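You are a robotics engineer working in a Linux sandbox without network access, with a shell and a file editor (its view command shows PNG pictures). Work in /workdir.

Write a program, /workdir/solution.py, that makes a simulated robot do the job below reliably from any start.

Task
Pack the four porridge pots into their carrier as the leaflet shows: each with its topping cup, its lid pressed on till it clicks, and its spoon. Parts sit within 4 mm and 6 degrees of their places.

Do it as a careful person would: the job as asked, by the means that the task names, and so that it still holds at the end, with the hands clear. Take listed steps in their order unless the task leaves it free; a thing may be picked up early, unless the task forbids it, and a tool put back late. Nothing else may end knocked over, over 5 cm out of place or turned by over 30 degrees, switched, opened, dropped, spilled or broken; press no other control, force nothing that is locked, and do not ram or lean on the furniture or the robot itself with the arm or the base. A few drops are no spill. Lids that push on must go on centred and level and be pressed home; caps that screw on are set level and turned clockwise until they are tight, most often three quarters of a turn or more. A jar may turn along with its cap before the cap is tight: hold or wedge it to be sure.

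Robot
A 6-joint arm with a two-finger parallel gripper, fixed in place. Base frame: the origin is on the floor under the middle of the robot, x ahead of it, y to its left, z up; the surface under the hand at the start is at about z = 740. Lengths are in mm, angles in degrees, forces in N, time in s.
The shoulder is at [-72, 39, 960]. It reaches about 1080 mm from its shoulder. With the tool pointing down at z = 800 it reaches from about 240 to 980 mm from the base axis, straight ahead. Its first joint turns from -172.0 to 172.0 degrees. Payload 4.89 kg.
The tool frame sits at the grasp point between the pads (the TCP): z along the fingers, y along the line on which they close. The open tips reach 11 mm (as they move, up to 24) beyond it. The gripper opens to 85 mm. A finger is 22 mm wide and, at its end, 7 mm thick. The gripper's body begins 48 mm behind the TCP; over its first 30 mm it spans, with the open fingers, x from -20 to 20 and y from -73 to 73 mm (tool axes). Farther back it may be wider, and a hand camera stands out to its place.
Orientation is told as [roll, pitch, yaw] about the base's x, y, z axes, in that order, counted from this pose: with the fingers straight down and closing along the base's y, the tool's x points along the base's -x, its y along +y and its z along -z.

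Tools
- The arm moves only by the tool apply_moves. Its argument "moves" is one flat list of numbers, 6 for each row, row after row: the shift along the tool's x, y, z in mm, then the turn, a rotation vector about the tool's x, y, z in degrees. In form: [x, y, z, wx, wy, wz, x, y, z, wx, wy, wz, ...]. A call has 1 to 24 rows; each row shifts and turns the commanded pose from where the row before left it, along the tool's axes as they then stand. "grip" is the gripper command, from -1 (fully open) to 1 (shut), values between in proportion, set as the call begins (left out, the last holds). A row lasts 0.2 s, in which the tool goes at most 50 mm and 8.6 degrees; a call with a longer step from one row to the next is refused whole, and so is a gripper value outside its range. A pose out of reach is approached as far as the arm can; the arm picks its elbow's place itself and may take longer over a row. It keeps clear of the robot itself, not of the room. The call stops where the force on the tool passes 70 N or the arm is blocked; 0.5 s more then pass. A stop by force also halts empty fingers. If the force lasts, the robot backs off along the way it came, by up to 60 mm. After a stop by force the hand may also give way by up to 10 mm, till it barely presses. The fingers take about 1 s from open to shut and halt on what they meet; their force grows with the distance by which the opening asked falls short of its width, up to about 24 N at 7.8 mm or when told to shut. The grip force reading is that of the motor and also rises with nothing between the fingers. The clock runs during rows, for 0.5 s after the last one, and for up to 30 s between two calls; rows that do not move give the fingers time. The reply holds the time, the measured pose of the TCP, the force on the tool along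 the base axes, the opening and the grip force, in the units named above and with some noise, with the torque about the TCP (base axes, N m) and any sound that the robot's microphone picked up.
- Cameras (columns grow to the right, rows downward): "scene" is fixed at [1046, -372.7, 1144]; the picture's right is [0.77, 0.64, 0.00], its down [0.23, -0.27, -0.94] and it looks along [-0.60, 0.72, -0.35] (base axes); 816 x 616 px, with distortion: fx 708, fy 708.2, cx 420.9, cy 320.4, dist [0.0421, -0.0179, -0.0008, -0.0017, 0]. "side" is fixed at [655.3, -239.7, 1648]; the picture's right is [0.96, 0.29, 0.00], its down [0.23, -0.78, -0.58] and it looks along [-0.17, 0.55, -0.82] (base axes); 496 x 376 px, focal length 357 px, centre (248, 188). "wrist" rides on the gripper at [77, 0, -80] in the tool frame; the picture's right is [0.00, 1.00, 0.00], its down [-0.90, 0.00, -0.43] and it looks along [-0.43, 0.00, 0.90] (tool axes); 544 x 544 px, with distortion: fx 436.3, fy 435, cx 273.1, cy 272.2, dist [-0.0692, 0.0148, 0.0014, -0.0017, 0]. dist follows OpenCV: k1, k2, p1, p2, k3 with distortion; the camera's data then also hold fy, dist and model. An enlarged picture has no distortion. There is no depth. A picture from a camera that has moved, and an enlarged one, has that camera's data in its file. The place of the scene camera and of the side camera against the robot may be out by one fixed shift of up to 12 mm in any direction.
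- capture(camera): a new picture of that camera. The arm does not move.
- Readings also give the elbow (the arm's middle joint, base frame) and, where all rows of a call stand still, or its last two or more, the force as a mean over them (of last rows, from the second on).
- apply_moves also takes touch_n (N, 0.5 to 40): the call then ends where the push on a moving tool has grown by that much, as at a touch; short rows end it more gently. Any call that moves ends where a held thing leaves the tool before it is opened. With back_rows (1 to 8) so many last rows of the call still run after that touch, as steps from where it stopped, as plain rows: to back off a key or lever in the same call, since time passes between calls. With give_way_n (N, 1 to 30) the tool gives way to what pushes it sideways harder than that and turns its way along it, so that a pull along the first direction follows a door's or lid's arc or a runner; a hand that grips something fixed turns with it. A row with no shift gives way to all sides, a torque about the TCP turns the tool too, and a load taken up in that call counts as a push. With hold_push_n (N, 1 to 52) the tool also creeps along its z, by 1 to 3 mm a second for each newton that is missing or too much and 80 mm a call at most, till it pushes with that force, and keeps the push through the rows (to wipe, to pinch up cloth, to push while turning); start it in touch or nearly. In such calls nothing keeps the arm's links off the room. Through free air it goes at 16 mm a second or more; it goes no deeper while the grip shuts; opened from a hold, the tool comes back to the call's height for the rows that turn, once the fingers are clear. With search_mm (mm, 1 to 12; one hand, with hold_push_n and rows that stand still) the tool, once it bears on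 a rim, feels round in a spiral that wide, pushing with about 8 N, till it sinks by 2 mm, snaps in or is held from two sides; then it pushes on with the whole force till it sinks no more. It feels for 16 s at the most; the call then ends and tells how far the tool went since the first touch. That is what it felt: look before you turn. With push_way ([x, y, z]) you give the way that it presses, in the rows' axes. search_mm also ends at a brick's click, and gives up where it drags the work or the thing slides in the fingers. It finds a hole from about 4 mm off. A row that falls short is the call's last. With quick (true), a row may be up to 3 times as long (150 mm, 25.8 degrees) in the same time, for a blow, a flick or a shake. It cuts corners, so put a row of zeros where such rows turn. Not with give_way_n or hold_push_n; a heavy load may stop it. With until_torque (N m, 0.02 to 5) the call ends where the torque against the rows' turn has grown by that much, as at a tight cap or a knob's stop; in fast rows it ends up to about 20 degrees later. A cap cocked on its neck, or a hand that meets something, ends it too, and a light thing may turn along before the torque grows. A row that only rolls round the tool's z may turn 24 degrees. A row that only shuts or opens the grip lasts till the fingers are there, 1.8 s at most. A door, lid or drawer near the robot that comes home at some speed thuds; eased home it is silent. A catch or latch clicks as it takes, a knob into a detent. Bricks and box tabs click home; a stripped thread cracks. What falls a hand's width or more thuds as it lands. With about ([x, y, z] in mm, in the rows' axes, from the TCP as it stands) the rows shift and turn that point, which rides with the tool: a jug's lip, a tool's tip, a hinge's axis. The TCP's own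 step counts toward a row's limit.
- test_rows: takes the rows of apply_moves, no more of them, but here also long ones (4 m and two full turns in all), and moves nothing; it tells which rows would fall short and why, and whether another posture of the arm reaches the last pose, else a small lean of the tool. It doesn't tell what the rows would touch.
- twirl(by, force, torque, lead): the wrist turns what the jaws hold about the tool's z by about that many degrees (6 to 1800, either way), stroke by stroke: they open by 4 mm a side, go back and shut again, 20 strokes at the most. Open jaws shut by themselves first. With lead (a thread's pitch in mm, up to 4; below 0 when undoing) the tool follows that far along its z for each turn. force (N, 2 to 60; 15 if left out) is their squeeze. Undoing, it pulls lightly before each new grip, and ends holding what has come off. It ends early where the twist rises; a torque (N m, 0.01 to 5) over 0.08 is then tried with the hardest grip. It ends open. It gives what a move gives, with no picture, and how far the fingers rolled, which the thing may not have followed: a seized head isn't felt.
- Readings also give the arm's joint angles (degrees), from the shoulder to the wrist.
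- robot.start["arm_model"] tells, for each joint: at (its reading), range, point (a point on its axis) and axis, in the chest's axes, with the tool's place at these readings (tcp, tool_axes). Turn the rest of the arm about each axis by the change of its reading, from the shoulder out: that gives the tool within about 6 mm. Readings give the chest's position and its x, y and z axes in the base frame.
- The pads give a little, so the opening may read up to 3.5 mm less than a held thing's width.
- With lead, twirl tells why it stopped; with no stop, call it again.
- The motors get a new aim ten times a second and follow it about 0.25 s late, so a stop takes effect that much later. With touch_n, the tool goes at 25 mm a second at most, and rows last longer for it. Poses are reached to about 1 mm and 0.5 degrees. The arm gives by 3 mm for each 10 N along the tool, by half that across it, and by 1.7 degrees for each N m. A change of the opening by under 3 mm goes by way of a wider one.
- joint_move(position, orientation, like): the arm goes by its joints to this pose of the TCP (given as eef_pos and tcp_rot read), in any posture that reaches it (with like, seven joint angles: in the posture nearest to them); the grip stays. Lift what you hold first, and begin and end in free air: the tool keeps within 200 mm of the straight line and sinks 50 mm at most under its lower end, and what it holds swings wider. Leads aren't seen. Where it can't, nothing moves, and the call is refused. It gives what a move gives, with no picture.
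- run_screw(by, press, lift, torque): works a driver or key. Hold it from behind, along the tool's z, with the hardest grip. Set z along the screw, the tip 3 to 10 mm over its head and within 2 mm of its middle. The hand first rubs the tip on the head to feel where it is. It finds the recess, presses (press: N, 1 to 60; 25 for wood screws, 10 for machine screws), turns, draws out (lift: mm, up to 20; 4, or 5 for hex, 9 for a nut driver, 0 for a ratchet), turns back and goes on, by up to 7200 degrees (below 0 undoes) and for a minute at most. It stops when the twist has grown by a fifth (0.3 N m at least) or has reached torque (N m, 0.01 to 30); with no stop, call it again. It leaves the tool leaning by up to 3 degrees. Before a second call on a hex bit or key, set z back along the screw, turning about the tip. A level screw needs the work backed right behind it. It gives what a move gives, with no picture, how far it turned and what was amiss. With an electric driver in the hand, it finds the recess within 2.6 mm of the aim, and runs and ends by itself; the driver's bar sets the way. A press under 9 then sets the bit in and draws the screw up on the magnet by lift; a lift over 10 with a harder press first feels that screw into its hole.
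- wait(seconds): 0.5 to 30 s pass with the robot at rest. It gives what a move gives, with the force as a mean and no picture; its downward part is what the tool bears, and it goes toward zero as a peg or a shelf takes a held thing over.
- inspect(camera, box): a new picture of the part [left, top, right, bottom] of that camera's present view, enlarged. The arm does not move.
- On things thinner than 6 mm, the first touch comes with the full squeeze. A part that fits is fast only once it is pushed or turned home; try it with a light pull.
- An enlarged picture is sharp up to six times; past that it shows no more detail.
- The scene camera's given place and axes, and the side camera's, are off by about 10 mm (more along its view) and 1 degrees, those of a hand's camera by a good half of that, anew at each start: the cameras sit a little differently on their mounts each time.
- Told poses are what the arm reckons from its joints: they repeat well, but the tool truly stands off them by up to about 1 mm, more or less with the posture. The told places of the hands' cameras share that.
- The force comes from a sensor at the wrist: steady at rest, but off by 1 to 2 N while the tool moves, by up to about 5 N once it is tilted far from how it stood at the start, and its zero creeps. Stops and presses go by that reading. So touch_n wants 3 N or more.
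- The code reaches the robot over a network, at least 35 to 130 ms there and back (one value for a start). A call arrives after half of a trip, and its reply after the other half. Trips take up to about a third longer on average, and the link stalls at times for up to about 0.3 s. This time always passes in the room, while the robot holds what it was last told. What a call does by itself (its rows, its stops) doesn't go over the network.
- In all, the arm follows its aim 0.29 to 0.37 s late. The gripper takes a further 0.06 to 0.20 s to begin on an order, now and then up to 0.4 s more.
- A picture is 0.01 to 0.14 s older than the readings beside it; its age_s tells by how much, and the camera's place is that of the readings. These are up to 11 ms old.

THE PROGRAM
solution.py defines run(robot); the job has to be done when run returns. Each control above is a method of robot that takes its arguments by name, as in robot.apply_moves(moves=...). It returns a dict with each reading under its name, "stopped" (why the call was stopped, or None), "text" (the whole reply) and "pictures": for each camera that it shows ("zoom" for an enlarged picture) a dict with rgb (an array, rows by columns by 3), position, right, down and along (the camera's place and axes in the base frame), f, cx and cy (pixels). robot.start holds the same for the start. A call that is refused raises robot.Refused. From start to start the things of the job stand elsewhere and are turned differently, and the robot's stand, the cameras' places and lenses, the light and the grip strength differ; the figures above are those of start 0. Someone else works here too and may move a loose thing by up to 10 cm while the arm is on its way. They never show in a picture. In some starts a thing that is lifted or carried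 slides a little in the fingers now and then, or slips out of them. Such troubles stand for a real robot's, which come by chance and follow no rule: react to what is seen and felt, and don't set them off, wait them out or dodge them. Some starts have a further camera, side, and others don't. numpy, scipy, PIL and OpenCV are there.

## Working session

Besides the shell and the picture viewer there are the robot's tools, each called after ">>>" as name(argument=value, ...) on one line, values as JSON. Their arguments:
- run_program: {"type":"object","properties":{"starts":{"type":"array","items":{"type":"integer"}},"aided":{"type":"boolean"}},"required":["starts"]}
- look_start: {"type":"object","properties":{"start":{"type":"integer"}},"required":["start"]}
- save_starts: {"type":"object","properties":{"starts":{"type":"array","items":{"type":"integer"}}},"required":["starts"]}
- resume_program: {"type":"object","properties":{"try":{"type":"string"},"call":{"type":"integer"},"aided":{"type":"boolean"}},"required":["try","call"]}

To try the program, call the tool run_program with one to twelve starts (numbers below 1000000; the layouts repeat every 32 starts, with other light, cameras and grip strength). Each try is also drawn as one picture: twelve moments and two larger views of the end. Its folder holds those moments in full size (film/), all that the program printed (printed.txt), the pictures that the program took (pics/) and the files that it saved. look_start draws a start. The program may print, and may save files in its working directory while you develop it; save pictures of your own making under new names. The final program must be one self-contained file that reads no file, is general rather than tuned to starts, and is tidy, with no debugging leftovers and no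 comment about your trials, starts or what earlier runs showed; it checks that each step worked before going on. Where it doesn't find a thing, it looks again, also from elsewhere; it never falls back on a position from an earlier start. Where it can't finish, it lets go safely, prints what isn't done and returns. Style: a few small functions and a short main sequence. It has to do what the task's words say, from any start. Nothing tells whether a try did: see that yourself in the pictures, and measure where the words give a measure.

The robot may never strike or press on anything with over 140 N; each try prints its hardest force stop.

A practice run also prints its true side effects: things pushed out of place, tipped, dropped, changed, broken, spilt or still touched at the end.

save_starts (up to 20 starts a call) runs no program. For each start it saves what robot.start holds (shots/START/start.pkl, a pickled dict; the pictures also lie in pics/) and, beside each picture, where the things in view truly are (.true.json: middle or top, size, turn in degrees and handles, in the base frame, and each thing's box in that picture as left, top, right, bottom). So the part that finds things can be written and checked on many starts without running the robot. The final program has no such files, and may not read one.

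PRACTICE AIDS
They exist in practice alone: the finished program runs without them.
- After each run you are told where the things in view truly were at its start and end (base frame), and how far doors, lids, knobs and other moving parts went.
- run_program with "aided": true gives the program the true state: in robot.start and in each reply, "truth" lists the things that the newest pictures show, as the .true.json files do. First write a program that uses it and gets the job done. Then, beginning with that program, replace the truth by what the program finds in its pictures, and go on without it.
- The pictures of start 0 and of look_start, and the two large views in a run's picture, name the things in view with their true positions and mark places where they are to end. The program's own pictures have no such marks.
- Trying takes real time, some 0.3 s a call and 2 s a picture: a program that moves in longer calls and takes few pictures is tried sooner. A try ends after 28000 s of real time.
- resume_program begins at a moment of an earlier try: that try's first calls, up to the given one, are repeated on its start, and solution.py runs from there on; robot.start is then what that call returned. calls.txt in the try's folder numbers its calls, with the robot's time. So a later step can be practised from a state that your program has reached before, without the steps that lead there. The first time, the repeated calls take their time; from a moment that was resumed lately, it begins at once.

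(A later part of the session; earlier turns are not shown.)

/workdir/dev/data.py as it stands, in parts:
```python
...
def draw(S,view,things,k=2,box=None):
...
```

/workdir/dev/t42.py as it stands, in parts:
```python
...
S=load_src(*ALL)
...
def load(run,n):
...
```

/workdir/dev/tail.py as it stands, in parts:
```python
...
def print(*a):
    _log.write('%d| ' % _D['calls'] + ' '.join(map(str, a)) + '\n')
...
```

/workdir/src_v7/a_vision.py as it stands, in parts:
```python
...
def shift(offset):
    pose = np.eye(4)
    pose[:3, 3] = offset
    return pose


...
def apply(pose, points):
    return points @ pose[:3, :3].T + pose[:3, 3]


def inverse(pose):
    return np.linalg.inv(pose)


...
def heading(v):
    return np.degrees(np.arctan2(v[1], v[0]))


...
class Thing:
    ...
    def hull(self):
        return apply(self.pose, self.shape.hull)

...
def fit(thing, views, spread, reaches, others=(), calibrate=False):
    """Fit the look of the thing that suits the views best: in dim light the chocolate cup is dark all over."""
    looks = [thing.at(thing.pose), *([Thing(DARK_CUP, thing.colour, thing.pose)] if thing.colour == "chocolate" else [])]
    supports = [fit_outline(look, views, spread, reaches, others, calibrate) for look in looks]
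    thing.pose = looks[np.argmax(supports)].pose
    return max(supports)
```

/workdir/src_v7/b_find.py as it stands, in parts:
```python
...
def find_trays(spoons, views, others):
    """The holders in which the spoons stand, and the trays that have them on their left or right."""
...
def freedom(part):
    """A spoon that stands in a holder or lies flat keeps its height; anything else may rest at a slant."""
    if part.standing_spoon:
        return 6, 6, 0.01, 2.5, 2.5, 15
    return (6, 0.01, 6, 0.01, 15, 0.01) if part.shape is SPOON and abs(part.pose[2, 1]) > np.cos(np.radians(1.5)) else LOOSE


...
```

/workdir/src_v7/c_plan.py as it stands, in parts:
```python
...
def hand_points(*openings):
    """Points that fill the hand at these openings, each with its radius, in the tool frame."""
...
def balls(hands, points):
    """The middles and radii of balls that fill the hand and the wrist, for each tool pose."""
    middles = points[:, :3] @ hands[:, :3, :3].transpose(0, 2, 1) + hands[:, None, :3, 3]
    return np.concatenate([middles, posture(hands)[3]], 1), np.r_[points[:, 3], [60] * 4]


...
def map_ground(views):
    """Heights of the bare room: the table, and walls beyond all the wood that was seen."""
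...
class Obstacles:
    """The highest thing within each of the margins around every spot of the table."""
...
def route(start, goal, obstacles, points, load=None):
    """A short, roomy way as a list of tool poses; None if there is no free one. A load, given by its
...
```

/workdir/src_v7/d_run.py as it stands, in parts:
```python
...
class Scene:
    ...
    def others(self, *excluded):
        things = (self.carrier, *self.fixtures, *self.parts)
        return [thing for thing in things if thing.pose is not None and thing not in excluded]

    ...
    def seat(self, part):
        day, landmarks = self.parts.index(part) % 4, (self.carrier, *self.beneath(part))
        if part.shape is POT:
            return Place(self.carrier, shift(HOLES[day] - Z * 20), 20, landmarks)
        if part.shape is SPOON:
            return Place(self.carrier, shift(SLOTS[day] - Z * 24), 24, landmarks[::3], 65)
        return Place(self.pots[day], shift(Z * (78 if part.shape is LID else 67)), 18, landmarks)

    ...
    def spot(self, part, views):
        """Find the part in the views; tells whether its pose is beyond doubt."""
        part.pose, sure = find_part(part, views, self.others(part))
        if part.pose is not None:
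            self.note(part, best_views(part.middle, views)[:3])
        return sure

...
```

View /workdir/view/a.png

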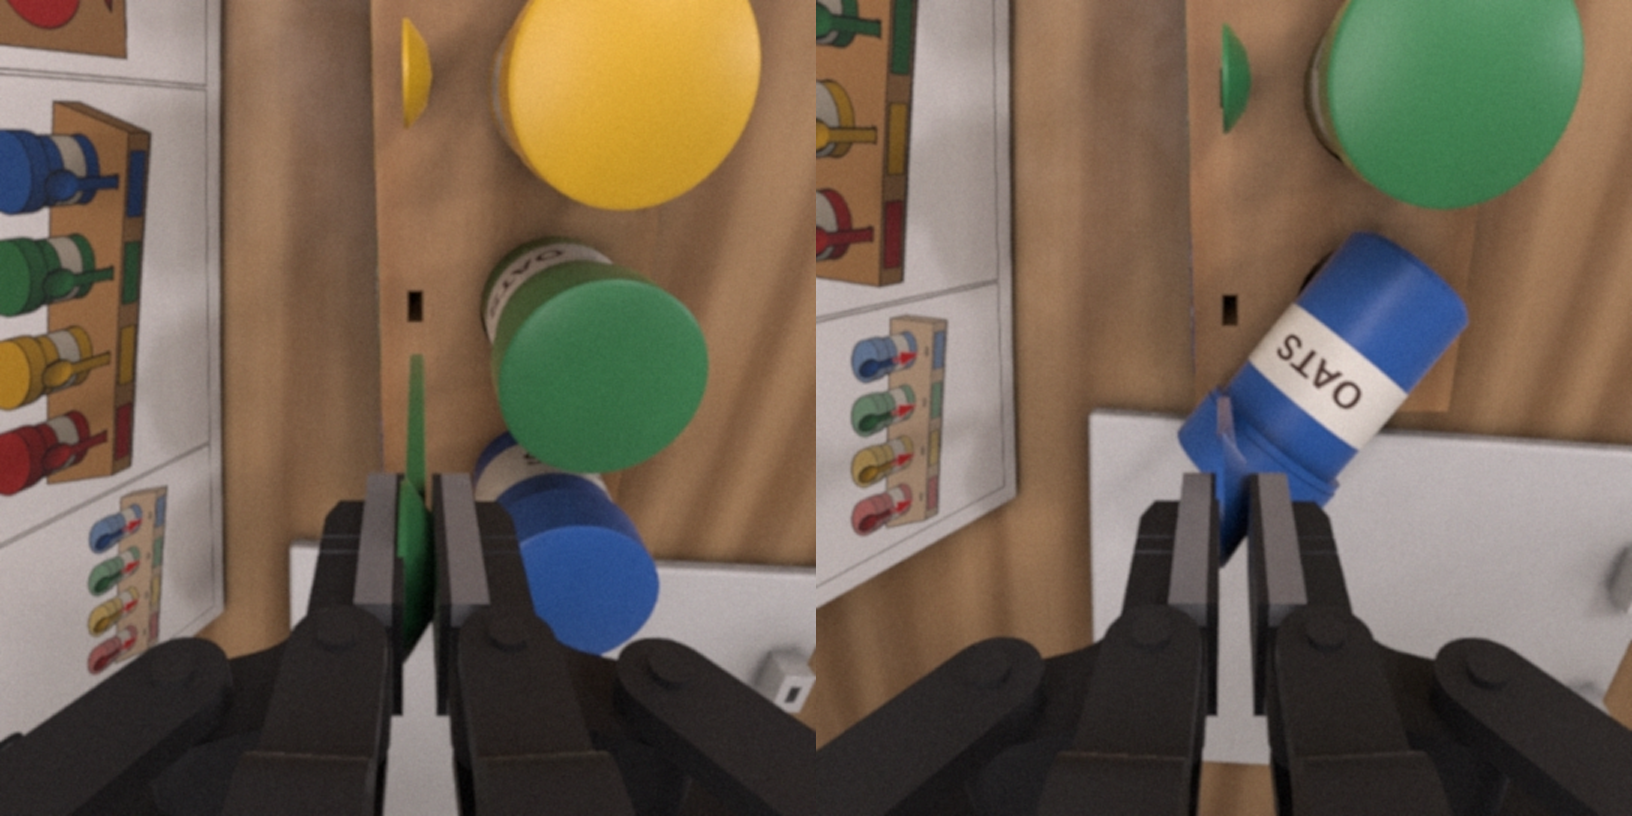

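```bash
cd /workdir; cat src/a_vision.py
```

```text
"""Pack four porridge pots, each with topping cup, lid and spoon, into their carrier.

The leaflet's order is pots, cups, lids, spoons. Everything is located by fitting the parts' outlines to
pictures from the wrist camera: before each grip, over each seat, and again once a part has been let go.
Poses are 4 x 4 matrices in the base frame; lengths are in mm, angles in degrees.
"""
from contextlib import suppress
from dataclasses import dataclass, replace
from functools import cache
from itertools import cycle, product

import cv2
import numpy as np
from scipy.ndimage import gaussian_filter1d
from scipy.spatial.transform import Rotation

TABLE, TRAY_TOP = 740.0, 750.0
X, Y, Z = np.eye(3)


# ---------------------------------------------------------------- geometry

def unit(v):
    return v / np.maximum(np.linalg.norm(v, axis=-1, keepdims=True), 1e-9)


def shift(offset):
    pose = np.eye(4)
    pose[:3, 3] = offset
    return pose


def turn(rotvec):
    pose = np.eye(4)
    pose[:3, :3] = Rotation.from_rotvec(rotvec, degrees=True).as_matrix()
    return pose


def apply(pose, points):
    return points @ pose[:3, :3].T + pose[:3, 3]


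def inverse(pose):
    return np.linalg.inv(pose)


def step_between(start, goal):
    """The shift and the turn that lead from one pose to another, along the first one's axes."""
    step = inverse(start) @ goal
    return np.r_[step[:3, 3], Rotation.from_matrix(step[:3, :3]).as_rotvec(degrees=True)]


def heading(v):
    return np.degrees(np.arctan2(v[1], v[0]))


def angle(a, b):
    return np.degrees(np.arccos(np.clip(unit(a) @ unit(b), -1, 1)))


def line(a, b, count):
    """Points on a segment, each followed by its tangent."""
    a, b = np.array(a, float), np.array(b, float)
    points = a + (np.arange(count)[:, None] + 0.5) / count * (b - a)
    return np.hstack([points, np.tile(b - a, (count, 1))])


def ellipse(centre, u, v, count):
    t = np.linspace(0, 2 * np.pi, count, endpoint=False)[:, None]
    return np.hstack([centre + np.cos(t) * u + np.sin(t) * v, np.cos(t) * v - np.sin(t) * u])


def rectangle(centre, u, v, counts):
    corners = [centre - u - v, centre + u - v, centre + u + v, centre - u + v]
    return np.vstack([line(corners[k - 1], corners[k], counts[(k + 1) % 2]) for k in range(4)])


def box_corners(low, high):
    return np.stack(np.meshgrid(*zip(low, high)), -1).reshape(-1, 3).astype(float)


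# ---------------------------------------------------------------- shapes
# A shape tells its edges as seen from an eye, and what fills a point of its own frame:
# 0 air, 1 material of the part's colour, 2 other material.

class Round:
    """A solid of revolution about z: an outer profile of (z, radius), a bore of (radius, from z, to z),
    the rings that show as edges, a band of the wall in another colour, and the material of its filling."""

    def __init__(self, name, profile, bore, rings, band=(0, 0), filling=1):
        self.name, self.bore, self.band, self.filling = name, bore, band, filling
        self.zs, self.rs = np.array(profile, float).T
        self.height = self.zs[-1]
        self.centre = Z * self.height / 2
        self.rings = np.vstack([ellipse(Z * z, X * r, Y * r, 44) for z, r in rings])
        levels = np.r_[self.zs, np.arange(8, self.height, 8)]
        self.hull = np.vstack([ellipse(Z * z, X * r, Y * r, 16)[:, :3]
                               for z, r in zip(levels, np.interp(levels, self.zs, self.rs))])

    def solid(self, p):
        return np.hypot(p[..., 0], p[..., 1]) < np.interp(p[..., 2], self.zs, self.rs, 0, 0)

    def material(self, p):
        radius, low, high = self.bore
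        z, r = p[..., 2], np.hypot(p[..., 0], p[..., 1])
        wall = np.where((z > self.band[0]) & (z < self.band[1]), 2, 1)
        inside = np.where(z > high, 1, np.where(z > low, 0, np.where(z > low - 2, self.filling, wall)))
        return self.solid(p) * np.where(r < radius, inside, wall)

    def edges(self, eye):
        found = [self.rings]
        for z0, z1, r0, r1 in zip(self.zs, self.zs[1:], self.rs, self.rs[1:]):
            grazing = (r0 + (r1 - r0) * (eye[2] - z0) / (z1 - z0)) / np.hypot(*eye[:2])
            if z1 - z0 > 5 and abs(grazing) < 1:
                for a in np.arctan2(eye[1], eye[0]) + np.arccos(grazing) * np.array([-1, 1]):
                    out = np.array([np.cos(a), np.sin(a), 0])
                    found.append(line(out * r0 + Z * z0, out * r1 + Z * z1, int((z1 - z0) / 3.5)))
        return np.vstack(found)


class Outlined:
    """A shape whose edges are the same from every side."""

    def edges(self, eye):
        return self.outline

    def material(self, p):
        return self.solid(p) * 2


class Spoon(Outlined):
    """Stands on the chamfered end of its handle, wide along x, with the bowl's hollow facing -y."""
    name, height, centre = "spoon", 109.0, Z * 54.5
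    outline = np.vstack(
        [line((x, y, 3), (x, y, 74), 20) for x in (-5, 5) for y in (-2, 2)]
        + [line((x, -2, 3), (x, 2, 3), 12) for x in (-5, 5)] + [rectangle(Z * 0.0, X * 3.3, Y * 2, (8, 2))]
        + [ellipse(np.array([0, y, 91]), X * 12.5 * k, Z * 18 * k, n)
           for y, k, n in ((-2.2, 1, 36), (-1.2, 1, 36), (3.3, 0.5, 24), (4.1, 0.15, 8))])
    hull = outline[::2, :3]

    def solid(self, p):
        x, y, z = np.moveaxis(p, -1, 0)
        bowl = np.hypot(x / 12.5, (z - 91) / 18)
        handle = (abs(x) < np.minimum(3.3 + 0.57 * z, 5)) & (abs(y) < 2) & (z > 0) & (z < 76)
        return handle | ((bowl < 1) & (y > -2.2) & (y < np.interp(bowl, (0.15, 0.5, 1), (4.1, 3.3, -1.2))))

    material = solid


class Block(Outlined):
    """A box that stands on its origin, with the outlines of the openings in its top."""

    def __init__(self, name, half_x, half_y, height, *openings):
        self.name, self.centre, self.half = name, Z * height / 2, np.array([half_x, half_y, height / 2])
        self.hull = box_corners(self.centre - self.half, self.centre + self.half)
        counts = (int(half_x / 6) + 4, int(half_y / 6) + 4)
        self.outline = np.vstack([rectangle(Z * height, X * half_x, Y * half_y, counts), *openings])

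    def solid(self, p):
        return (abs(p - self.centre) < self.half - Z * 0.2).all(-1)


class Leaflet(Outlined):
    """An A3 card that faces -y and leans back; its marks are the four lids in the drawing from above."""
    name, up = "leaflet", np.array([0, 0.479, 0.878])
    centre = up * 153
    marks = up * 76 + np.outer([76, 109.4, 142.9, 176.3], X)
    hull = np.vstack([line(X * -210, (-210, 146, 268), 30)[:, :3], line(X * 210, (210, 146, 268), 30)[:, :3],
                      box_corners((-210, 0, 0), (210, 150, 5))])

    def __init__(self):
        self.outline = np.vstack([ellipse(mark, X * 12.6, self.up * 12.6, 16) for mark in self.marks]
                                 + [rectangle(self.centre, X * 210, self.up * 148.5, (30, 20))])

    def solid(self, p):
        x, y, z = np.moveaxis(p, -1, 0)
        return (abs(x) < 210) & (z > 4) & (z < 265) & (abs(y - z * self.up[1] / self.up[2] - 5.5) < 5)


POT = Round("pot", [(0, 24), (3, 26.15), (74.9, 26.15), (75, 28.9), (78, 28.9), (78.1, 26), (85, 26)], (23.9, 45, 99),
            [(0, 24), (3, 26.15), (35, 26.25), (60.2, 26.25), (75, 28.9), (78, 28.9), (85, 26), (85, 23.9)], (35, 60.2), 2)
CUP_PROFILE = [(0, 19), (17.9, 22.8), (18, 26), (28, 26)]
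CUP_RINGS = [(0, 19), (18, 26), (28, 26), (28, 24.35)]
CUP = Round("cup", CUP_PROFILE, (24.35, 22, 99), CUP_RINGS)
PLAIN_CUP = Round("cup", CUP_PROFILE, (24.35, 28, 99), CUP_RINGS, (-1, 99))
DARK_CUP = Round("cup", CUP_PROFILE, (24.35, 28, 99), CUP_RINGS)
LID = Round("lid", [(0, 29.45), (19.3, 29.45)], (27.5, -1, 17), [(0, 29.45), (0, 27.5), (19.3, 29.45)])
SPOON, LEAFLET = Spoon(), Leaflet()
HOLES = np.array([[x, 14.0, 33.0] for x in (-117, -39, 39, 117)])
SLOTS, LABELS = HOLES - Y * 52, box_corners((-150, -52, 2), (150, -54, 32))
CARRIER = Block("carrier", 160, 52, 33, *(ellipse(hole, X * 26.9, Y * 26.9, 36) for hole in HOLES),
                *(rectangle(slot, X * 5.9, Y * 2.75, (6, 4)) for slot in SLOTS))
HOLDER = Block("holder", 13.75, 8.75, 20, rectangle(Z * 20, X * 6.25, Y * 3.1, (16, 8)))
TRAY = Block("tray", 117.7, 150, 10)


@dataclass(eq=False)
class Thing:
    shape: object
    colour: str = None
    pose: np.ndarray = None

    @property
    def middle(self):
        return apply(self.pose, self.shape.centre)

    @property
    def hull(self):
        return apply(self.pose, self.shape.hull)

    @property
    def tilt(self):
        return angle(self.pose[:3, 2], Z)

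    @property
    def standing_spoon(self):
        return self.shape is SPOON and self.tilt < 12 and abs(self.pose[2, 3] - TRAY_TOP) < 2

    def at(self, pose):
        return Thing(self.shape, self.colour, pose)

    def __str__(self):
        return f"{self.colour} {self.shape.name}"


def tip_length(opening):
    """How far the fingertips reach beyond the TCP."""
    return np.interp(opening, (0, 10, 30, 52, 60, 70, 85), (24.3, 24.5, 23.6, 20.6, 19.1, 16.4, 11))


def finger_boxes(opening):
    """Tip, finger and knuckle of either finger, as opposite corners in the tool frame."""
    tip, half = tip_length(opening), opening / 2
    return [((-x, side * half, tip - back), (x, side * (half + y), tip - front))
            for side in (-1, 1) for x, y, front, back in ((11, 8, 0, 7), (11, 14, 7, 38), (19, 31, 38, 62))]


# ---------------------------------------------------------------- pictures

# Ranges of hue (degrees) and saturation once the picture is white-balanced.
COLOURS = {"red": (-7, 12, 0.40, 2), "yellow": (36.5, 64, 0.47, 2), "green": (72, 175, 0.24, 2),
           "blue": (200, 245, 0.30, 2), "raspberry": (-45, -6, 0.22, 2), "hazelnut": (10, 28, 0.54, 2),
           "banana": (37.5, 64, 0.14, 0.5), "wood": (18, 40, 0.24, 0.7)}


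def white_balance(images):
    """The colour of the trays and walls, which are the commonest pale things."""
    pixels = np.vstack([rgb[::5, ::5].reshape(-1, 3) for rgb in images]).astype(np.float32)
    top = pixels.max(1)
    pixels = pixels[(pixels.min(1) > 0.7 * top) & (top > 90) & (top < 250)]
    tints = pixels / pixels.mean(1, keepdims=True)
    tint = np.median(tints, 0)
    for _ in range(3):
        tint = np.median(tints[np.argsort(abs(tints - tint).max(1))[:len(tints) // 2]], 0)
    return tint


def sample(image, uv):
    flat = np.clip(uv, -9, 9999).reshape(len(uv), -1, 2).astype(np.float32)
    values = cv2.remap(image, flat, None, cv2.INTER_LINEAR, borderMode=cv2.BORDER_CONSTANT)
    return values.reshape(uv.shape[:-1] + image.shape[2:])


class Lens:
    """What all pictures of one camera share: its colour cast and the error of its told place."""

    def __init__(self, tint):
        self.tint, self.error = tint, np.eye(4)


class View:
    def __init__(self, picture, lens, hand=None, opening=None):
        self.rgb, self.lens, self.hand, self.opening = picture["rgb"], lens, hand, opening
        self.told = shift(picture["position"])
        self.told[:3, :3] = Rotation.from_matrix(np.c_[picture["right"], picture["down"], picture["along"]]).as_matrix()
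        self.focal = np.array([picture["f"], picture.get("fy", picture["f"])])
        self.principal = np.array([picture["cx"], picture["cy"]])
        self.dist = np.array(picture.get("dist", np.zeros(5)), float)
        self.tones = cv2.GaussianBlur(np.log(self.rgb.astype(np.float32) + 30), (0, 0), 0.6)
        self.masks = {}
        self.cover_fingers()

    def cover_fingers(self):
        self.free = np.zeros(self.rgb.shape[:2], np.float32)
        self.free[3:-3, 3:-3] = 1
        for low, high in finger_boxes(self.opening) if self.hand is not None else ():
            self.blank(self.free, apply(self.hand, box_corners(low, high)))

    @property
    def pose(self):
        return self.told @ self.lens.error

    @property
    def eye(self):
        return self.pose[:3, 3]

    def project(self, points):
        local = apply(inverse(self.pose), points)
        x, y = np.moveaxis(np.clip(local[..., :2] / np.maximum(local[..., 2:], 1), -2, 2), -1, 0)
        k1, k2, p1, p2, k3 = self.dist
        r2 = x * x + y * y
        radial = 1 + r2 * (k1 + r2 * (k2 + r2 * k3))
        bent = [x * radial + 2 * p1 * x * y + p2 * (r2 + 2 * x * x), y * radial + 2 * p2 * x * y + p1 * (r2 + 2 * y * y)]
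        return np.stack(bent, -1) * self.focal + self.principal

    def on_plane(self, uv, z):
        """Where the rays of these pixels meet the level z."""
        flat = ((np.reshape(uv, (-1, 1, 2)) - self.principal) / self.focal).astype(float)
        rays = np.c_[cv2.undistortPoints(flat, np.eye(3), self.dist)[:, 0], np.ones(len(flat))] @ self.pose[:3, :3].T
        return self.eye + rays * (z - self.eye[2]) / np.minimum(rays[:, 2:], -1e-3)

    def pixel_size(self, points):
        return (points - self.eye) @ self.pose[:3, 2] / self.focal[0]

    def grain(self, points):
        """The step in which edges are sought: a pixel, but never finer than the shapes are known."""
        return np.hypot(self.pixel_size(points), 0.35)

    def sees(self, points):
        return sample(self.free, self.project(points)) > 0.9

    def blank(self, image, points):
        cv2.fillConvexPoly(image, cv2.convexHull(self.project(points).round().astype(np.int32)), 0)

    def mask(self, colour):
        """For each pixel, from 0 to 1, how well it has this colour."""
        if colour not in self.masks:
            balanced = cv2.GaussianBlur(self.rgb / self.lens.tint, (0, 0), 0.9).astype(np.float32)
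            hue, saturation, value = cv2.split(cv2.cvtColor(balanced, cv2.COLOR_RGB2HSV))
            hue, light = (hue + 60) % 360 - 60, value / np.median(value)
            if colour == "edge":
                margin = cv2.morphologyEx(np.log(value + 30), cv2.MORPH_GRADIENT, np.ones((4, 4))) / 0.12 - 0.7
            elif colour == "slot":
                margin = (0.55 - value / (1 + cv2.morphologyEx(value, cv2.MORPH_CLOSE, np.ones((25, 25))))) / 0.1
            elif colour == "chocolate":
                margin = np.minimum(np.log(0.38 / (light + 0.01)) / 0.7, (0.62 - saturation) / 0.16)
            else:
                h0, h1, s0, s1 = COLOURS[colour]
                margin = np.minimum.reduce([(hue - h0) / 3, (h1 - hue) / 3, (saturation - s0) / 0.08,
                                            (s1 - saturation) / 0.08, (light - 0.15) / 0.1])
            self.masks[colour] = (np.clip(margin + 0.5, 0, 1) * 255).astype(np.uint8)
        return self.masks[colour]

    def blobs(self, colour, z, smallest, largest, free=None):
        """Middles, on the level z, of the patches of a colour with an area in this range (mm2)."""
        mask = (self.mask(colour) > 127) & ((self.free if free is None else free) > 0)
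        _, _, stats, middles = cv2.connectedComponentsWithStats(mask.astype(np.uint8))
        places = self.on_plane(middles[1:], z) if len(middles) > 1 else np.zeros((0, 3))
        areas = stats[1:, cv2.CC_STAT_AREA] * self.pixel_size(places) ** 2
        return places[(areas > smallest) & (areas < largest) & (stats[1:, cv2.CC_STAT_AREA] > 5)]


# ---------------------------------------------------------------- outline fitting

RAY_STEPS = np.r_[np.arange(-90, -4, 1.6), np.arange(-4, 4, 0.4), np.arange(4, 70, 1.6)].astype(np.float32)


def hidden(points, eye, others):
    """Which of the points lie behind one of the other things."""
    rays, covered = unit(eye - points), np.zeros(len(points), bool)
    for other in others:
        radius = np.linalg.norm(other.shape.hull - other.shape.centre, axis=1).max()
        nearest = ((other.middle - points) * rays).sum(1)
        near = (np.linalg.norm(points + rays * nearest[:, None] - other.middle, axis=1) < radius) & (nearest > -radius)
        if near.any():
            steps = np.maximum(nearest[near, None] + np.linspace(-radius, radius, 40), 2)
            path = points[near, None] + steps[..., None] * rays[near, None]
            covered[near] |= other.shape.solid(apply(inverse(other.pose), path)).any(1)
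    return covered


def contour(thing, view, others=()):
    """The thing's visible edge points in its own frame, their normals across the line of sight, and their
    polarity: whether the thing's colour ends there, going along the normal."""
    eye = apply(inverse(thing.pose), view.eye)
    edges = thing.shape.edges(eye)
    edges = edges[view.sees(apply(thing.pose, edges[:, :3]))]
    if len(edges):
        edges = edges[~hidden(apply(thing.pose, edges[:, :3]), view.eye, others)]
    points, rays = edges[:, :3], unit(edges[:, :3] - eye)
    normals = unit(np.cross(edges[:, 3:], rays))
    depth, painted = [], []
    for side in (-0.45, 0.45):
        path = (points + side * normals)[:, None].astype(np.float32) + rays[:, None].astype(np.float32) * RAY_STEPS[:, None]
        material = thing.shape.material(path)
        first = (material > 0).argmax(1)
        hit = material[np.arange(len(points)), first]
        depth.append(np.where(hit > 0, RAY_STEPS[first], np.inf))
        painted.append(hit == 1)
    seen = np.maximum(*depth) > -0.9
    normals[painted[1]] *= -1
    return points[seen], normals[seen], (painted[0] != painted[1])[seen]


def match_edges(view, colour, points, normals, polarity, reach):
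    """For each point the way (in grains) along its normal to the best edge within reach, and that edge's quality.
    The thing's colour counts as going on under a sheen, up to the first edge."""
    steps = np.arange(-reach - 9, reach + 3.1, 0.5)
    uv = view.project(points[:, None] + (normals * view.grain(points)[:, None])[:, None] * steps[:, None])
    slope = np.linalg.norm(gaussian_filter1d(sample(view.tones, uv), 1.2, axis=1, order=1), axis=2)
    quality = slope / (slope + 0.015)
    if polarity.any():
        member, crossed = sample(view.mask(colour), uv) / 255.0, np.cumsum(np.clip(slope - 0.012, 0, 0.1), 1) / 0.15
        carried = np.maximum.accumulate(member * np.exp(crossed), 1) / np.exp(crossed)
        drop = np.roll(carried, 4, 1) - np.roll(carried, -5, 1)
        quality = quality * np.where(polarity[:, None], np.clip(0.15 + 1.3 * drop, 0, 1), 1)
    peak = (slope >= np.roll(slope, 1, 1)) & (slope >= np.roll(slope, -1, 1)) & (abs(steps) <= reach)
    quality = quality * peak * (sample(view.free, uv) > 0.9)
    best = (quality * np.exp(-0.5 * (steps / reach) ** 2)).argmax(1).clip(1, len(steps) - 2)
    rows = np.arange(len(points))
    before, top, after = (slope[rows, best + k] for k in (-1, 0, 1))
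    between = np.clip((before - after) / np.minimum(before - 2 * top + after, -1e-9) / 2, -0.5, 0.5)
    return steps[best] + between * 0.5, quality[rows, best]


def fit_outline(thing, views, spread, reaches, others, calibrate):
    """Move the thing's pose till its edges lie on those in the views; tells the share that then does.
    spread is the pose's uncertainty: shifts along and turns about its own axes. With calibrate
    the error of the camera's told place is fitted too. The last unknown is how far the colour bleeds."""
    stiffness = np.r_[spread, [10, 10, 15, 1, 1, 1] if calibrate else [], 0.6] ** -2.0
    centre, moved, support = thing.shape.centre, np.zeros(len(stiffness)), 0.0
    for stage, reach in enumerate(reaches):
        if stage % 2 == 0:
            contours = [(view, *contour(thing, view, others)) for view in views]
        matches = []
        for view, points, normals, polarity in contours:
            use = polarity | (reach < 5) | (not polarity.any())
            if use.sum() >= 8:
                placed, turned = apply(thing.pose, points[use]), normals[use] @ thing.pose[:3, :3].T
                row = [normals[use], np.radians(np.cross(points[use] - centre, normals[use]))]
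                if calibrate:
                    row += [-v @ view.pose[:3, :3] for v in (turned, np.radians(np.cross(placed - view.eye, turned)))]
                row = np.c_[np.hstack(row) / view.grain(placed)[:, None], polarity[use]]
                matches.append((row, np.where(polarity[use], 1, 0.3),
                                *match_edges(view, thing.colour, placed, turned, polarity[use], reach)))
        if not matches:
            return 0.0
        rows, telling, ways, quality = map(np.concatenate, zip(*matches))
        step = np.zeros(len(stiffness))
        for scale in (0.6, 0.3, 0.2, 0.2):
            weighted = rows.T * (2 * quality / reach) ** 2 / (1 + ((ways - rows @ step) / (scale * reach)) ** 2)
            step = np.linalg.solve(weighted @ rows + np.diag(stiffness), weighted @ ways - stiffness * moved)
        moved[:-1] += step[:-1]
        thing.pose = thing.pose @ shift(centre + step[:3]) @ turn(step[3:6]) @ shift(-centre)
        if calibrate:
            views[0].lens.error = views[0].lens.error @ shift(step[6:9]) @ turn(step[9:12])
        good = np.minimum(quality * 1.5, 1) * np.exp(-0.5 * ((ways - rows @ step) / 0.9) ** 2)
        support = good @ telling / (telling.sum() + 10)
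    return support


def fit(thing, views, spread, reaches, others=(), calibrate=False):
    """Fit the look of the thing that suits the views best: in dim light the chocolate cup is dark all over."""
    looks = [thing.at(thing.pose), *([Thing(DARK_CUP, thing.colour, thing.pose)] if thing.colour == "chocolate" else [])]
    supports = [fit_outline(look, views, spread, reaches, others, calibrate) for look in looks]
    thing.pose = looks[np.argmax(supports)].pose
    return max(supports)
```

```bash
cd /workdir/dev; mv mont.py pm.py; grep -h "mont(" *.py | head -8; cat > mont.py <<'EOF'
import cv2,numpy as np
def mont(ims,cols=4,size=None,out='/workdir/view/a.png'):
    ims=[cv2.imread(i) if isinstance(i,str) else i for i in ims]
    h,w=ims[0].shape[:2]
    if size: w,h=size,int(size*h/w)
    ims=[cv2.resize(i,(w,h),interpolation=cv2.INTER_AREA) for i in ims]
    while len(ims)%cols: ims.append(np.zeros_like(ims[0]))
    cv2.imwrite(out,np.vstack([np.hstack(ims[i:i+cols]) for i in range(0,len(ims),cols)]))
EOF
cat > t50.py <<'EOF'
from t42 import *
class A(FakeArm):
    def hold(s,p): s.load,s.grip=p,S.inverse(s.hand)@p.pose
def setup(run,n):
    sc,V,T,q,get,N=load(run,n)
    for p in sc.spoons: sc.spot(p,V)
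    sc.ground=S.map_ground(V); sc.fixtures+=S.find_trays(sc.spoons,V,sc.others())
    for p in sc.pots+sc.cups+sc.lids: p.pose=sc.seat(p).pose
    return sc,V,T,get,N
def dist(sc,pts,things):
    from scipy.spatial import cKDTree
    out=[]
    for t in things:
        d=cKDTree(t.hull).query(pts)[0].min(); out.append((d,str(t)))
    return min(out)
if __name__=='__main__':
    sc,V,T,get,N=setup(42,142)
    for p in sc.spoons[:3]: p.pose=sc.seat(p).pose
    p=sc.spoons[3]; v=get(329,28); sc.arm=A(v.hand); sc.arm.hold(p); print(sc.arm.grip)
    start=S.shift(S.Z*35)@v.hand; goal=get(335,6).hand
    ob=S.Obstacles(sc.ground,sc.others(p)); load_=S.apply(sc.arm.grip,p.shape.hull); pts=np.vstack([S.hand_points(6,6),np.c_[load_,np.zeros(len(load_))]])
    poses=S.route(start,goal,ob,pts,load_)
    print('lid',sc.lids[3].middle,sc.lids[3].hull[:,2].max())
    for h in poses:
        f=(h@sc.arm.grip)[:3,3]; print(h[:3,3],'foot',f,'yaw %.0f'%S.heading(h[:3,0]),'%.0f %s'%dist(sc,S.apply(h,load_),sc.lids+sc.spoons[:3]))
EOF
python3 t50.py
```

```text
    a=sys.argv; cv2.imwrite('../view/a.png',mont(crops(a[1],int(a[2]),int(a[3]),np.array(a[4:7],float),*map(int,a[7:])),4,330))
cv2.imwrite('view/a.png',mont([v['im'] for v in V.values()],3))
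cv2.imwrite('/workdir/view/a.png',mont([draw(S,v,[c]) for v in V[-2:]],2))
cv2.imwrite('/workdir/view/a.png',mont(ims,8))
cv2.imwrite('/workdir/view/a.png',mont(ims,4,480))
cv2.imwrite('/workdir/view/a.png',mont(ims,4,400))
cv2.imwrite('/workdir/view/a.png',mont([draw(S,v,[t],2) for v in B[:2]],2,800))
cv2.imwrite('/workdir/view/a.png',mont([draw(S,v,[c]) for v in V[-2:]],2))
[[-1.  -0.   0.   0.2]
 [-0.   1.   0.  -2.3]
 [-0.   0.  -1.  97.9]
 [ 0.   0.   0.   1. ]]
lid [390.9 596.3 840.6] 850.297475860681
[603.4 146.1 885.9] foot [601.7 144.5 788. ] yaw 135 265 red lid
[583.1 162.5 885.9] foot [581.6 160.7 788. ] yaw 141 249 red lid
[563.9 178.9 885.9] foot [562.5 176.9 788. ] yaw 147 234 red lid
[545.6 195.3 885.9] foot [544.5 193.2 788. ] yaw 153 220 red lid
[528.3 211.7 885.9] foot [527.4 209.5 788. ] yaw 159 207 red lid
[512.  228.1 885.9] foot [511.3 225.8 788. ] yaw 166 195 red lid
[496.6 244.5 885.9] foot [496.3 242.1 788. ] yaw 172 183 red lid
[482.3 260.8 873. ] foot [482.2 258.4 775.1] yaw 178 172 red lid
[469.  277.2 865.9] foot [469.1 274.8 768. ] yaw -176 162 red lid
[456.7 293.6 865.4] foot [457.1 291.2 767.5] yaw -170 153 red lid
[445.3 310.  859.9] foot [446.  307.6 762. ] yaw -163 145 red lid
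[435.  326.4 859.9] foot [435.9 324.1 762. ] yaw -157 139 red lid
[425.6 342.8 859.9] foot [426.8 340.6 762. ] yaw -151 136 red lid
[417.3 359.2 859.9] foot [418.7 357.1 762. ] yaw -145 126 yellow lid
[409.9 375.6 859.9] foot [411.5 373.6 762. ] yaw -139 115 yellow lid
[403.6 391.9 859.9] foot [405.4 390.2 762. ] yaw -132 106 yellow lid
[398.2 408.3 859.9] foot [400.2 406.7 762. ] yaw -126 100 yellow lid
[393.8 424.7 861.9] foot [396.  423.4 764. ] yaw -120 93 green lid
[390.4 441.1 878.7] foot [392.8 440.  780.8] yaw -114 81 green lid
[388.1 457.5 895.2] foot [390.5 456.6 797.3] yaw -108 73 green lid
[386.7 473.9 911.7] foot [389.2 473.3 813.8] yaw -101 60 green lid
[386.3 490.3 928.1] foot [388.9 489.9 830.2] yaw -95 49 green lid
[386.9 506.6 944.5] foot [389.5 506.6 846.6] yaw -89 39 green lid
[388.5 523.  960.9] foot [391.1 523.2 863. ] yaw -83 35 green lid
[391.  539.4 965.9] foot [393.6 539.9 868. ] yaw -76 30 blue lid
[394.6 555.8 965.9] foot [397.2 556.6 868. ] yaw -70 19 blue lid
[399.2 572.2 965.9] foot [401.7 573.2 868. ] yaw -64 18 blue lid
[404.8 588.6 965.9] foot [407.1 589.9 868. ] yaw -58 20 blue lid
[411.3 605.  965.9] foot [413.5 606.5 868. ] yaw -52 18 blue lid
[418.9 621.4 965.9] foot [420.9 623.2 868. ] yaw -45 20 blue lid
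[425.2 633.6 965.9] foot [427.1 635.6 868. ] yaw -41 28 blue lid
[425.2 633.6 934.4] foot [427.1 635.6 836.5] yaw -41 22 blue lid
```

```bash
cd /workdir/dev; cat > mont.py <<'EOF'
import cv2,numpy as np
def mont(ims,cols=4,size=None):
    h,w=ims[0].shape[:2]
    if size: w,h=size,int(size*h/w)
    ims=[cv2.resize(i,(w,h),interpolation=cv2.INTER_AREA) for i in ims]
    while len(ims)%cols: ims.append(np.zeros_like(ims[0]))
    return np.vstack([np.hstack(ims[i:i+cols]) for i in range(0,len(ims),cols)])
EOF
cat > t51.py <<'EOF'
from t50 import *
if __name__=='__main__':
    sc,V,T,get,N=setup(42,140)
    for p in sc.spoons[:2]: p.pose=sc.seat(p).pose
    p=sc.spoons[2]; W=[get(k) for k in (333,335,337,340)]; print(sc.spot(p,W)); v=get(344,20); sc.arm=A(v.hand); 
    S.fit(p,[v,get(342,20)]+W,S.freedom(p),S.WIDE,sc.others(p))
    print(p.pose,p.tilt); sc.arm.hold(p); print(sc.arm.grip)
    rel=S.apply(S.inverse(sc.pots[3].pose),p.hull); r=np.hypot(*rel[:,:2].T); print('nearest to blue pot axis',r.min(),rel[r.argmin()])
    rel=S.apply(S.inverse(sc.pots[2].pose),p.hull); r=np.hypot(*rel[:,:2].T); print('nearest to green pot axis',r.min(),rel[r.argmin()])
    start=S.shift(S.Z*35)@v.hand; goal=get(349,10).hand
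    ob=S.Obstacles(sc.ground,sc.others(p)); load_=S.apply(sc.arm.grip,p.shape.hull); pts=np.vstack([S.hand_points(10,10),np.c_[load_,np.zeros(len(load_))]])
    poses=S.route(start,goal,ob,pts,load_)
    print('lid',sc.lids[3].middle,sc.lids[3].hull[:,2].max())
    for h in [v.hand,start]+poses:
        f=(h@sc.arm.grip)[:3,3]; b,r=S.balls(h[None],S.hand_points(10)); from scipy.spatial import cKDTree
        hd=(cKDTree(np.vstack([sc.lids[3].hull,sc.pots[3].hull])).query(b[0])[0]-r)
        print(h[:3,3],'z',h[:3,2],'foot',f,'bowl',S.apply(h@sc.arm.grip,S.Z*105),'%.0f %s'%dist(sc,S.apply(h,load_),sc.lids+sc.pots),'hand %.0f (%d)'%(hd.min(),hd.argmin()))
    cv2.imwrite('/workdir/view/a.png',mont([draw(S,w,[p,sc.pots[3],sc.lids[3]]) for w in (W[2],get(342,20))],2,900))
EOF
python3 t51.py
```

```text
True
[[ -0.5   0.4  -0.8 690.2]
 [ -0.9  -0.2   0.4 372.8]
 [  0.1   0.9   0.4 742. ]
 [  0.    0.    0.    1. ]] 63.30259105575308
[[-0.  -0.1 -1.  21.8]
 [ 1.  -0.1 -0.  -0.5]
 [-0.1 -1.   0.1 17.8]
 [ 0.   0.   0.   1. ]]
nearest to blue pot axis 28.756135483194623 [-24.1  15.6  35.3]
nearest to green pot axis 38.893034931577645 [34.4 18.1 30. ]
lid [575.3 409.  840.6] 850.2955244274323
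[681.8 376.8 768.6] z [-0.5  0.2 -0.9] foot [690.2 372.8 742. ] bowl [608.5 419.  789.2] 4 blue pot hand 61 (234)
[681.8 376.8 803.6] z [-0.5  0.2 -0.9] foot [690.2 372.8 777. ] bowl [608.5 419.  824.2] 4 blue pot hand 61 (234)
[681.8 376.8 843.2] z [-0.5  0.2 -0.9] foot [690.2 372.8 816.6] bowl [608.5 419.  863.8] 10 blue lid hand 58 (234)
[681.8 376.8 866.4] z [-0.5  0.2 -0.9] foot [690.2 372.8 839.8] bowl [608.5 419.  887. ] 28 green lid hand 58 (234)
[657.5 394.3 888.9] z [-0.4  0.3 -0.9] foot [665.4 389.4 862.3] bowl [589.7 444.7 909.4] 34 green lid hand 38 (234)
[634.5 410.5 895.2] z [-0.4  0.3 -0.9] foot [641.8 404.7 868.6] bowl [573.  468.5 915.7] 28 green lid hand 27 (242)
[612.8 425.4 896.5] z [-0.3  0.4 -0.9] foot [619.4 418.8 870. ] bowl [558.5 490.2 917. ] 22 green lid hand 20 (242)
[592.4 439.1 896.5] z [-0.3  0.4 -0.9] foot [598.2 431.7 870. ] bowl [546.  509.8 917. ] 18 blue lid hand 20 (240)
[573.2 451.5 896.5] z [-0.3  0.5 -0.9] foot [578.1 443.4 870. ] bowl [535.3 527.1 916.9] 19 blue lid hand 23 (242)
[555.4 462.6 896.5] z [-0.2  0.5 -0.9] foot [559.3 454.  870. ] bowl [526.5 542.1 916.9] 26 blue lid hand 37 (240)
[538.8 472.4 890.9] z [-0.1  0.5 -0.9] foot [541.6 463.4 864.3] bowl [519.4 554.7 911.1] 37 blue lid hand 46 (157)
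[523.5 480.9 873.3] z [-0.1  0.5 -0.9] foot [525.3 471.7 846.8] bowl [513.8 565.  893.6] 49 blue lid hand 36 (230)
[509.4 488.2 858.7] z [-0.   0.5 -0.9] foot [510.1 478.8 832.1] bowl [509.6 572.8 878.9] 64 blue lid hand 36 (229)
[496.7 494.2 850.3] z [ 0.   0.5 -0.9] foot [496.3 484.8 823.8] bowl [506.7 578.2 870.5] 77 blue lid hand 30 (53)
[485.2 498.9 840.2] z [ 0.1  0.5 -0.9] foot [483.7 489.6 813.6] bowl [504.9 581.2 860.3] 90 blue lid hand 23 (53)
[475.  502.3 840.2] z [ 0.2  0.5 -0.9] foot [472.4 493.2 813.7] bowl [504.2 581.8 860.3] 101 blue lid hand 31 (53)
[466.1 504.5 840.2] z [ 0.2  0.5 -0.9] foot [462.4 495.8 813.7] bowl [504.3 580.  860.2] 110 blue lid hand 40 (53)
[458.4 505.4 838.1] z [ 0.3  0.4 -0.9] foot [453.7 497.1 811.6] bowl [505.2 576.  858.1] 117 blue lid hand 51 (53)
[452.8 505.1 832.5] z [ 0.3  0.4 -0.9] foot [447.3 497.4 805.9] bowl [506.5 570.6 852.4] 122 blue lid hand 58 (29)
[452.8 505.1 797.6] z [ 0.3  0.4 -0.9] foot [447.3 497.4 771.1] bowl [506.5 570.6 817.6] 124 blue pot hand 50 (5)
```

View /workdir/view/a.png

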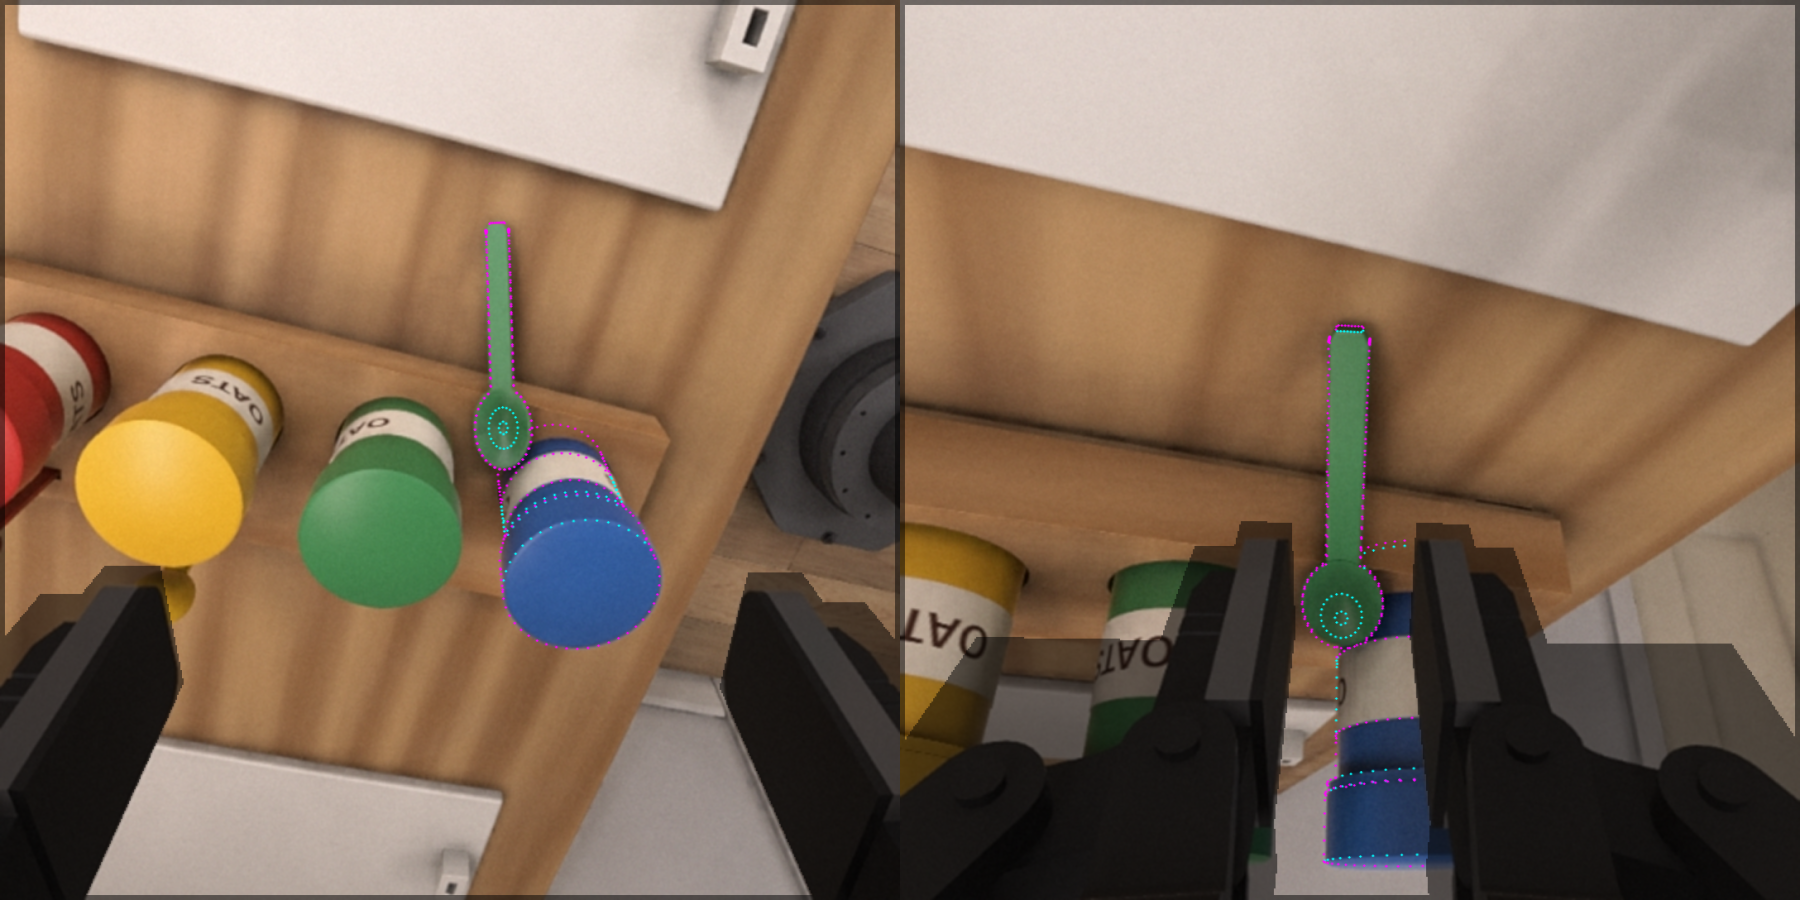

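```bash
cd /workdir; cat dev/build.sh; cat dev/e5.py; ls dev | tr '\n' ' '; cat dev/ed.py
```

```text
#!/bin/sh
# DROP="'spoon','red pot'" SPAN=0,1 TILT=0 drops these parts on purpose; RESUME="'020_start18',382" [LOOK="'red lid'"] [EXP=dev/e.py] for resume_program
cd /workdir; cat src/a_vision.py src/b_find.py src/c_plan.py src/d_run.py > solution.py
if [ "$1" != final ]; then cat dev/tail.py >> solution.py; echo "_DROP, _SPAN, _TILT = [$DROP], (${SPAN:-0,1}), ${TILT:-0}" >> solution.py; fi
if [ -n "$RESUME" ]; then cat dev/resume.py $EXP >> solution.py; echo "_RESUME, _LOOK = ($RESUME), [$LOOK]" >> solution.py; fi
python3 -c "import ast;ast.parse(open('/workdir/solution.py').read())"; wc -l solution.py

_FAULT = {'red': (10, 10), 'yellow': (6, 6), 'green': (0, -13), 'blue': (0, -7)}
_open = Arm.open_to
def _o(s, opening):
    f = sys._getframe(1)
    if f.f_code.co_name == 'take' and f.f_locals['part'].colour in _FAULT:
        part = f.f_locals['part']; up, believed = _FAULT.pop(part.colour)
        if up: s.glide(shift(Z * up) @ s.hand, 3)
        part.pose = shift(Z * believed) @ part.pose; print('FAULT', part, up, believed)
    _open(s, opening)
Arm.open_to = _o
base.py build.sh closeup_prog.py crops.py data.py e1.py e2.py e3.py e4.py e5.py ed.py kin.py meas.py measure.py mont.py p30.py p31.py p32.py p33.py p34.py pm.py resume.py stats.py story.sh sum.sh survey_prog.py t1.py t10.py t11.py t12.py t13.py t14.py t15.py t16.py t17.py t18.py t19.py t2.py t20.py t21.py t22.py t23.py t24.py t25.py t26.py t27.py t3.py t30.py t31.py t32.py t33.py t4.py t40.py t41.py t42.py t42_after.txt t42_before.txt t43.py t44.py t45.py t46.py t47.py t48.py t49.py t5.py t50.py t51.py t6.py t7.py t8.py t9.py tail.py truth.py def sub(f,a,b):
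    f='/workdir/'+f; s=open(f).read(); assert s.count(a)==1,(f,a,s.count(a)); open(f,'w').write(s.replace(a,b))
A,B,C,D,T='src/a_vision.py','src/b_find.py','src/c_plan.py','src/d_run.py','dev/tail.py'
```

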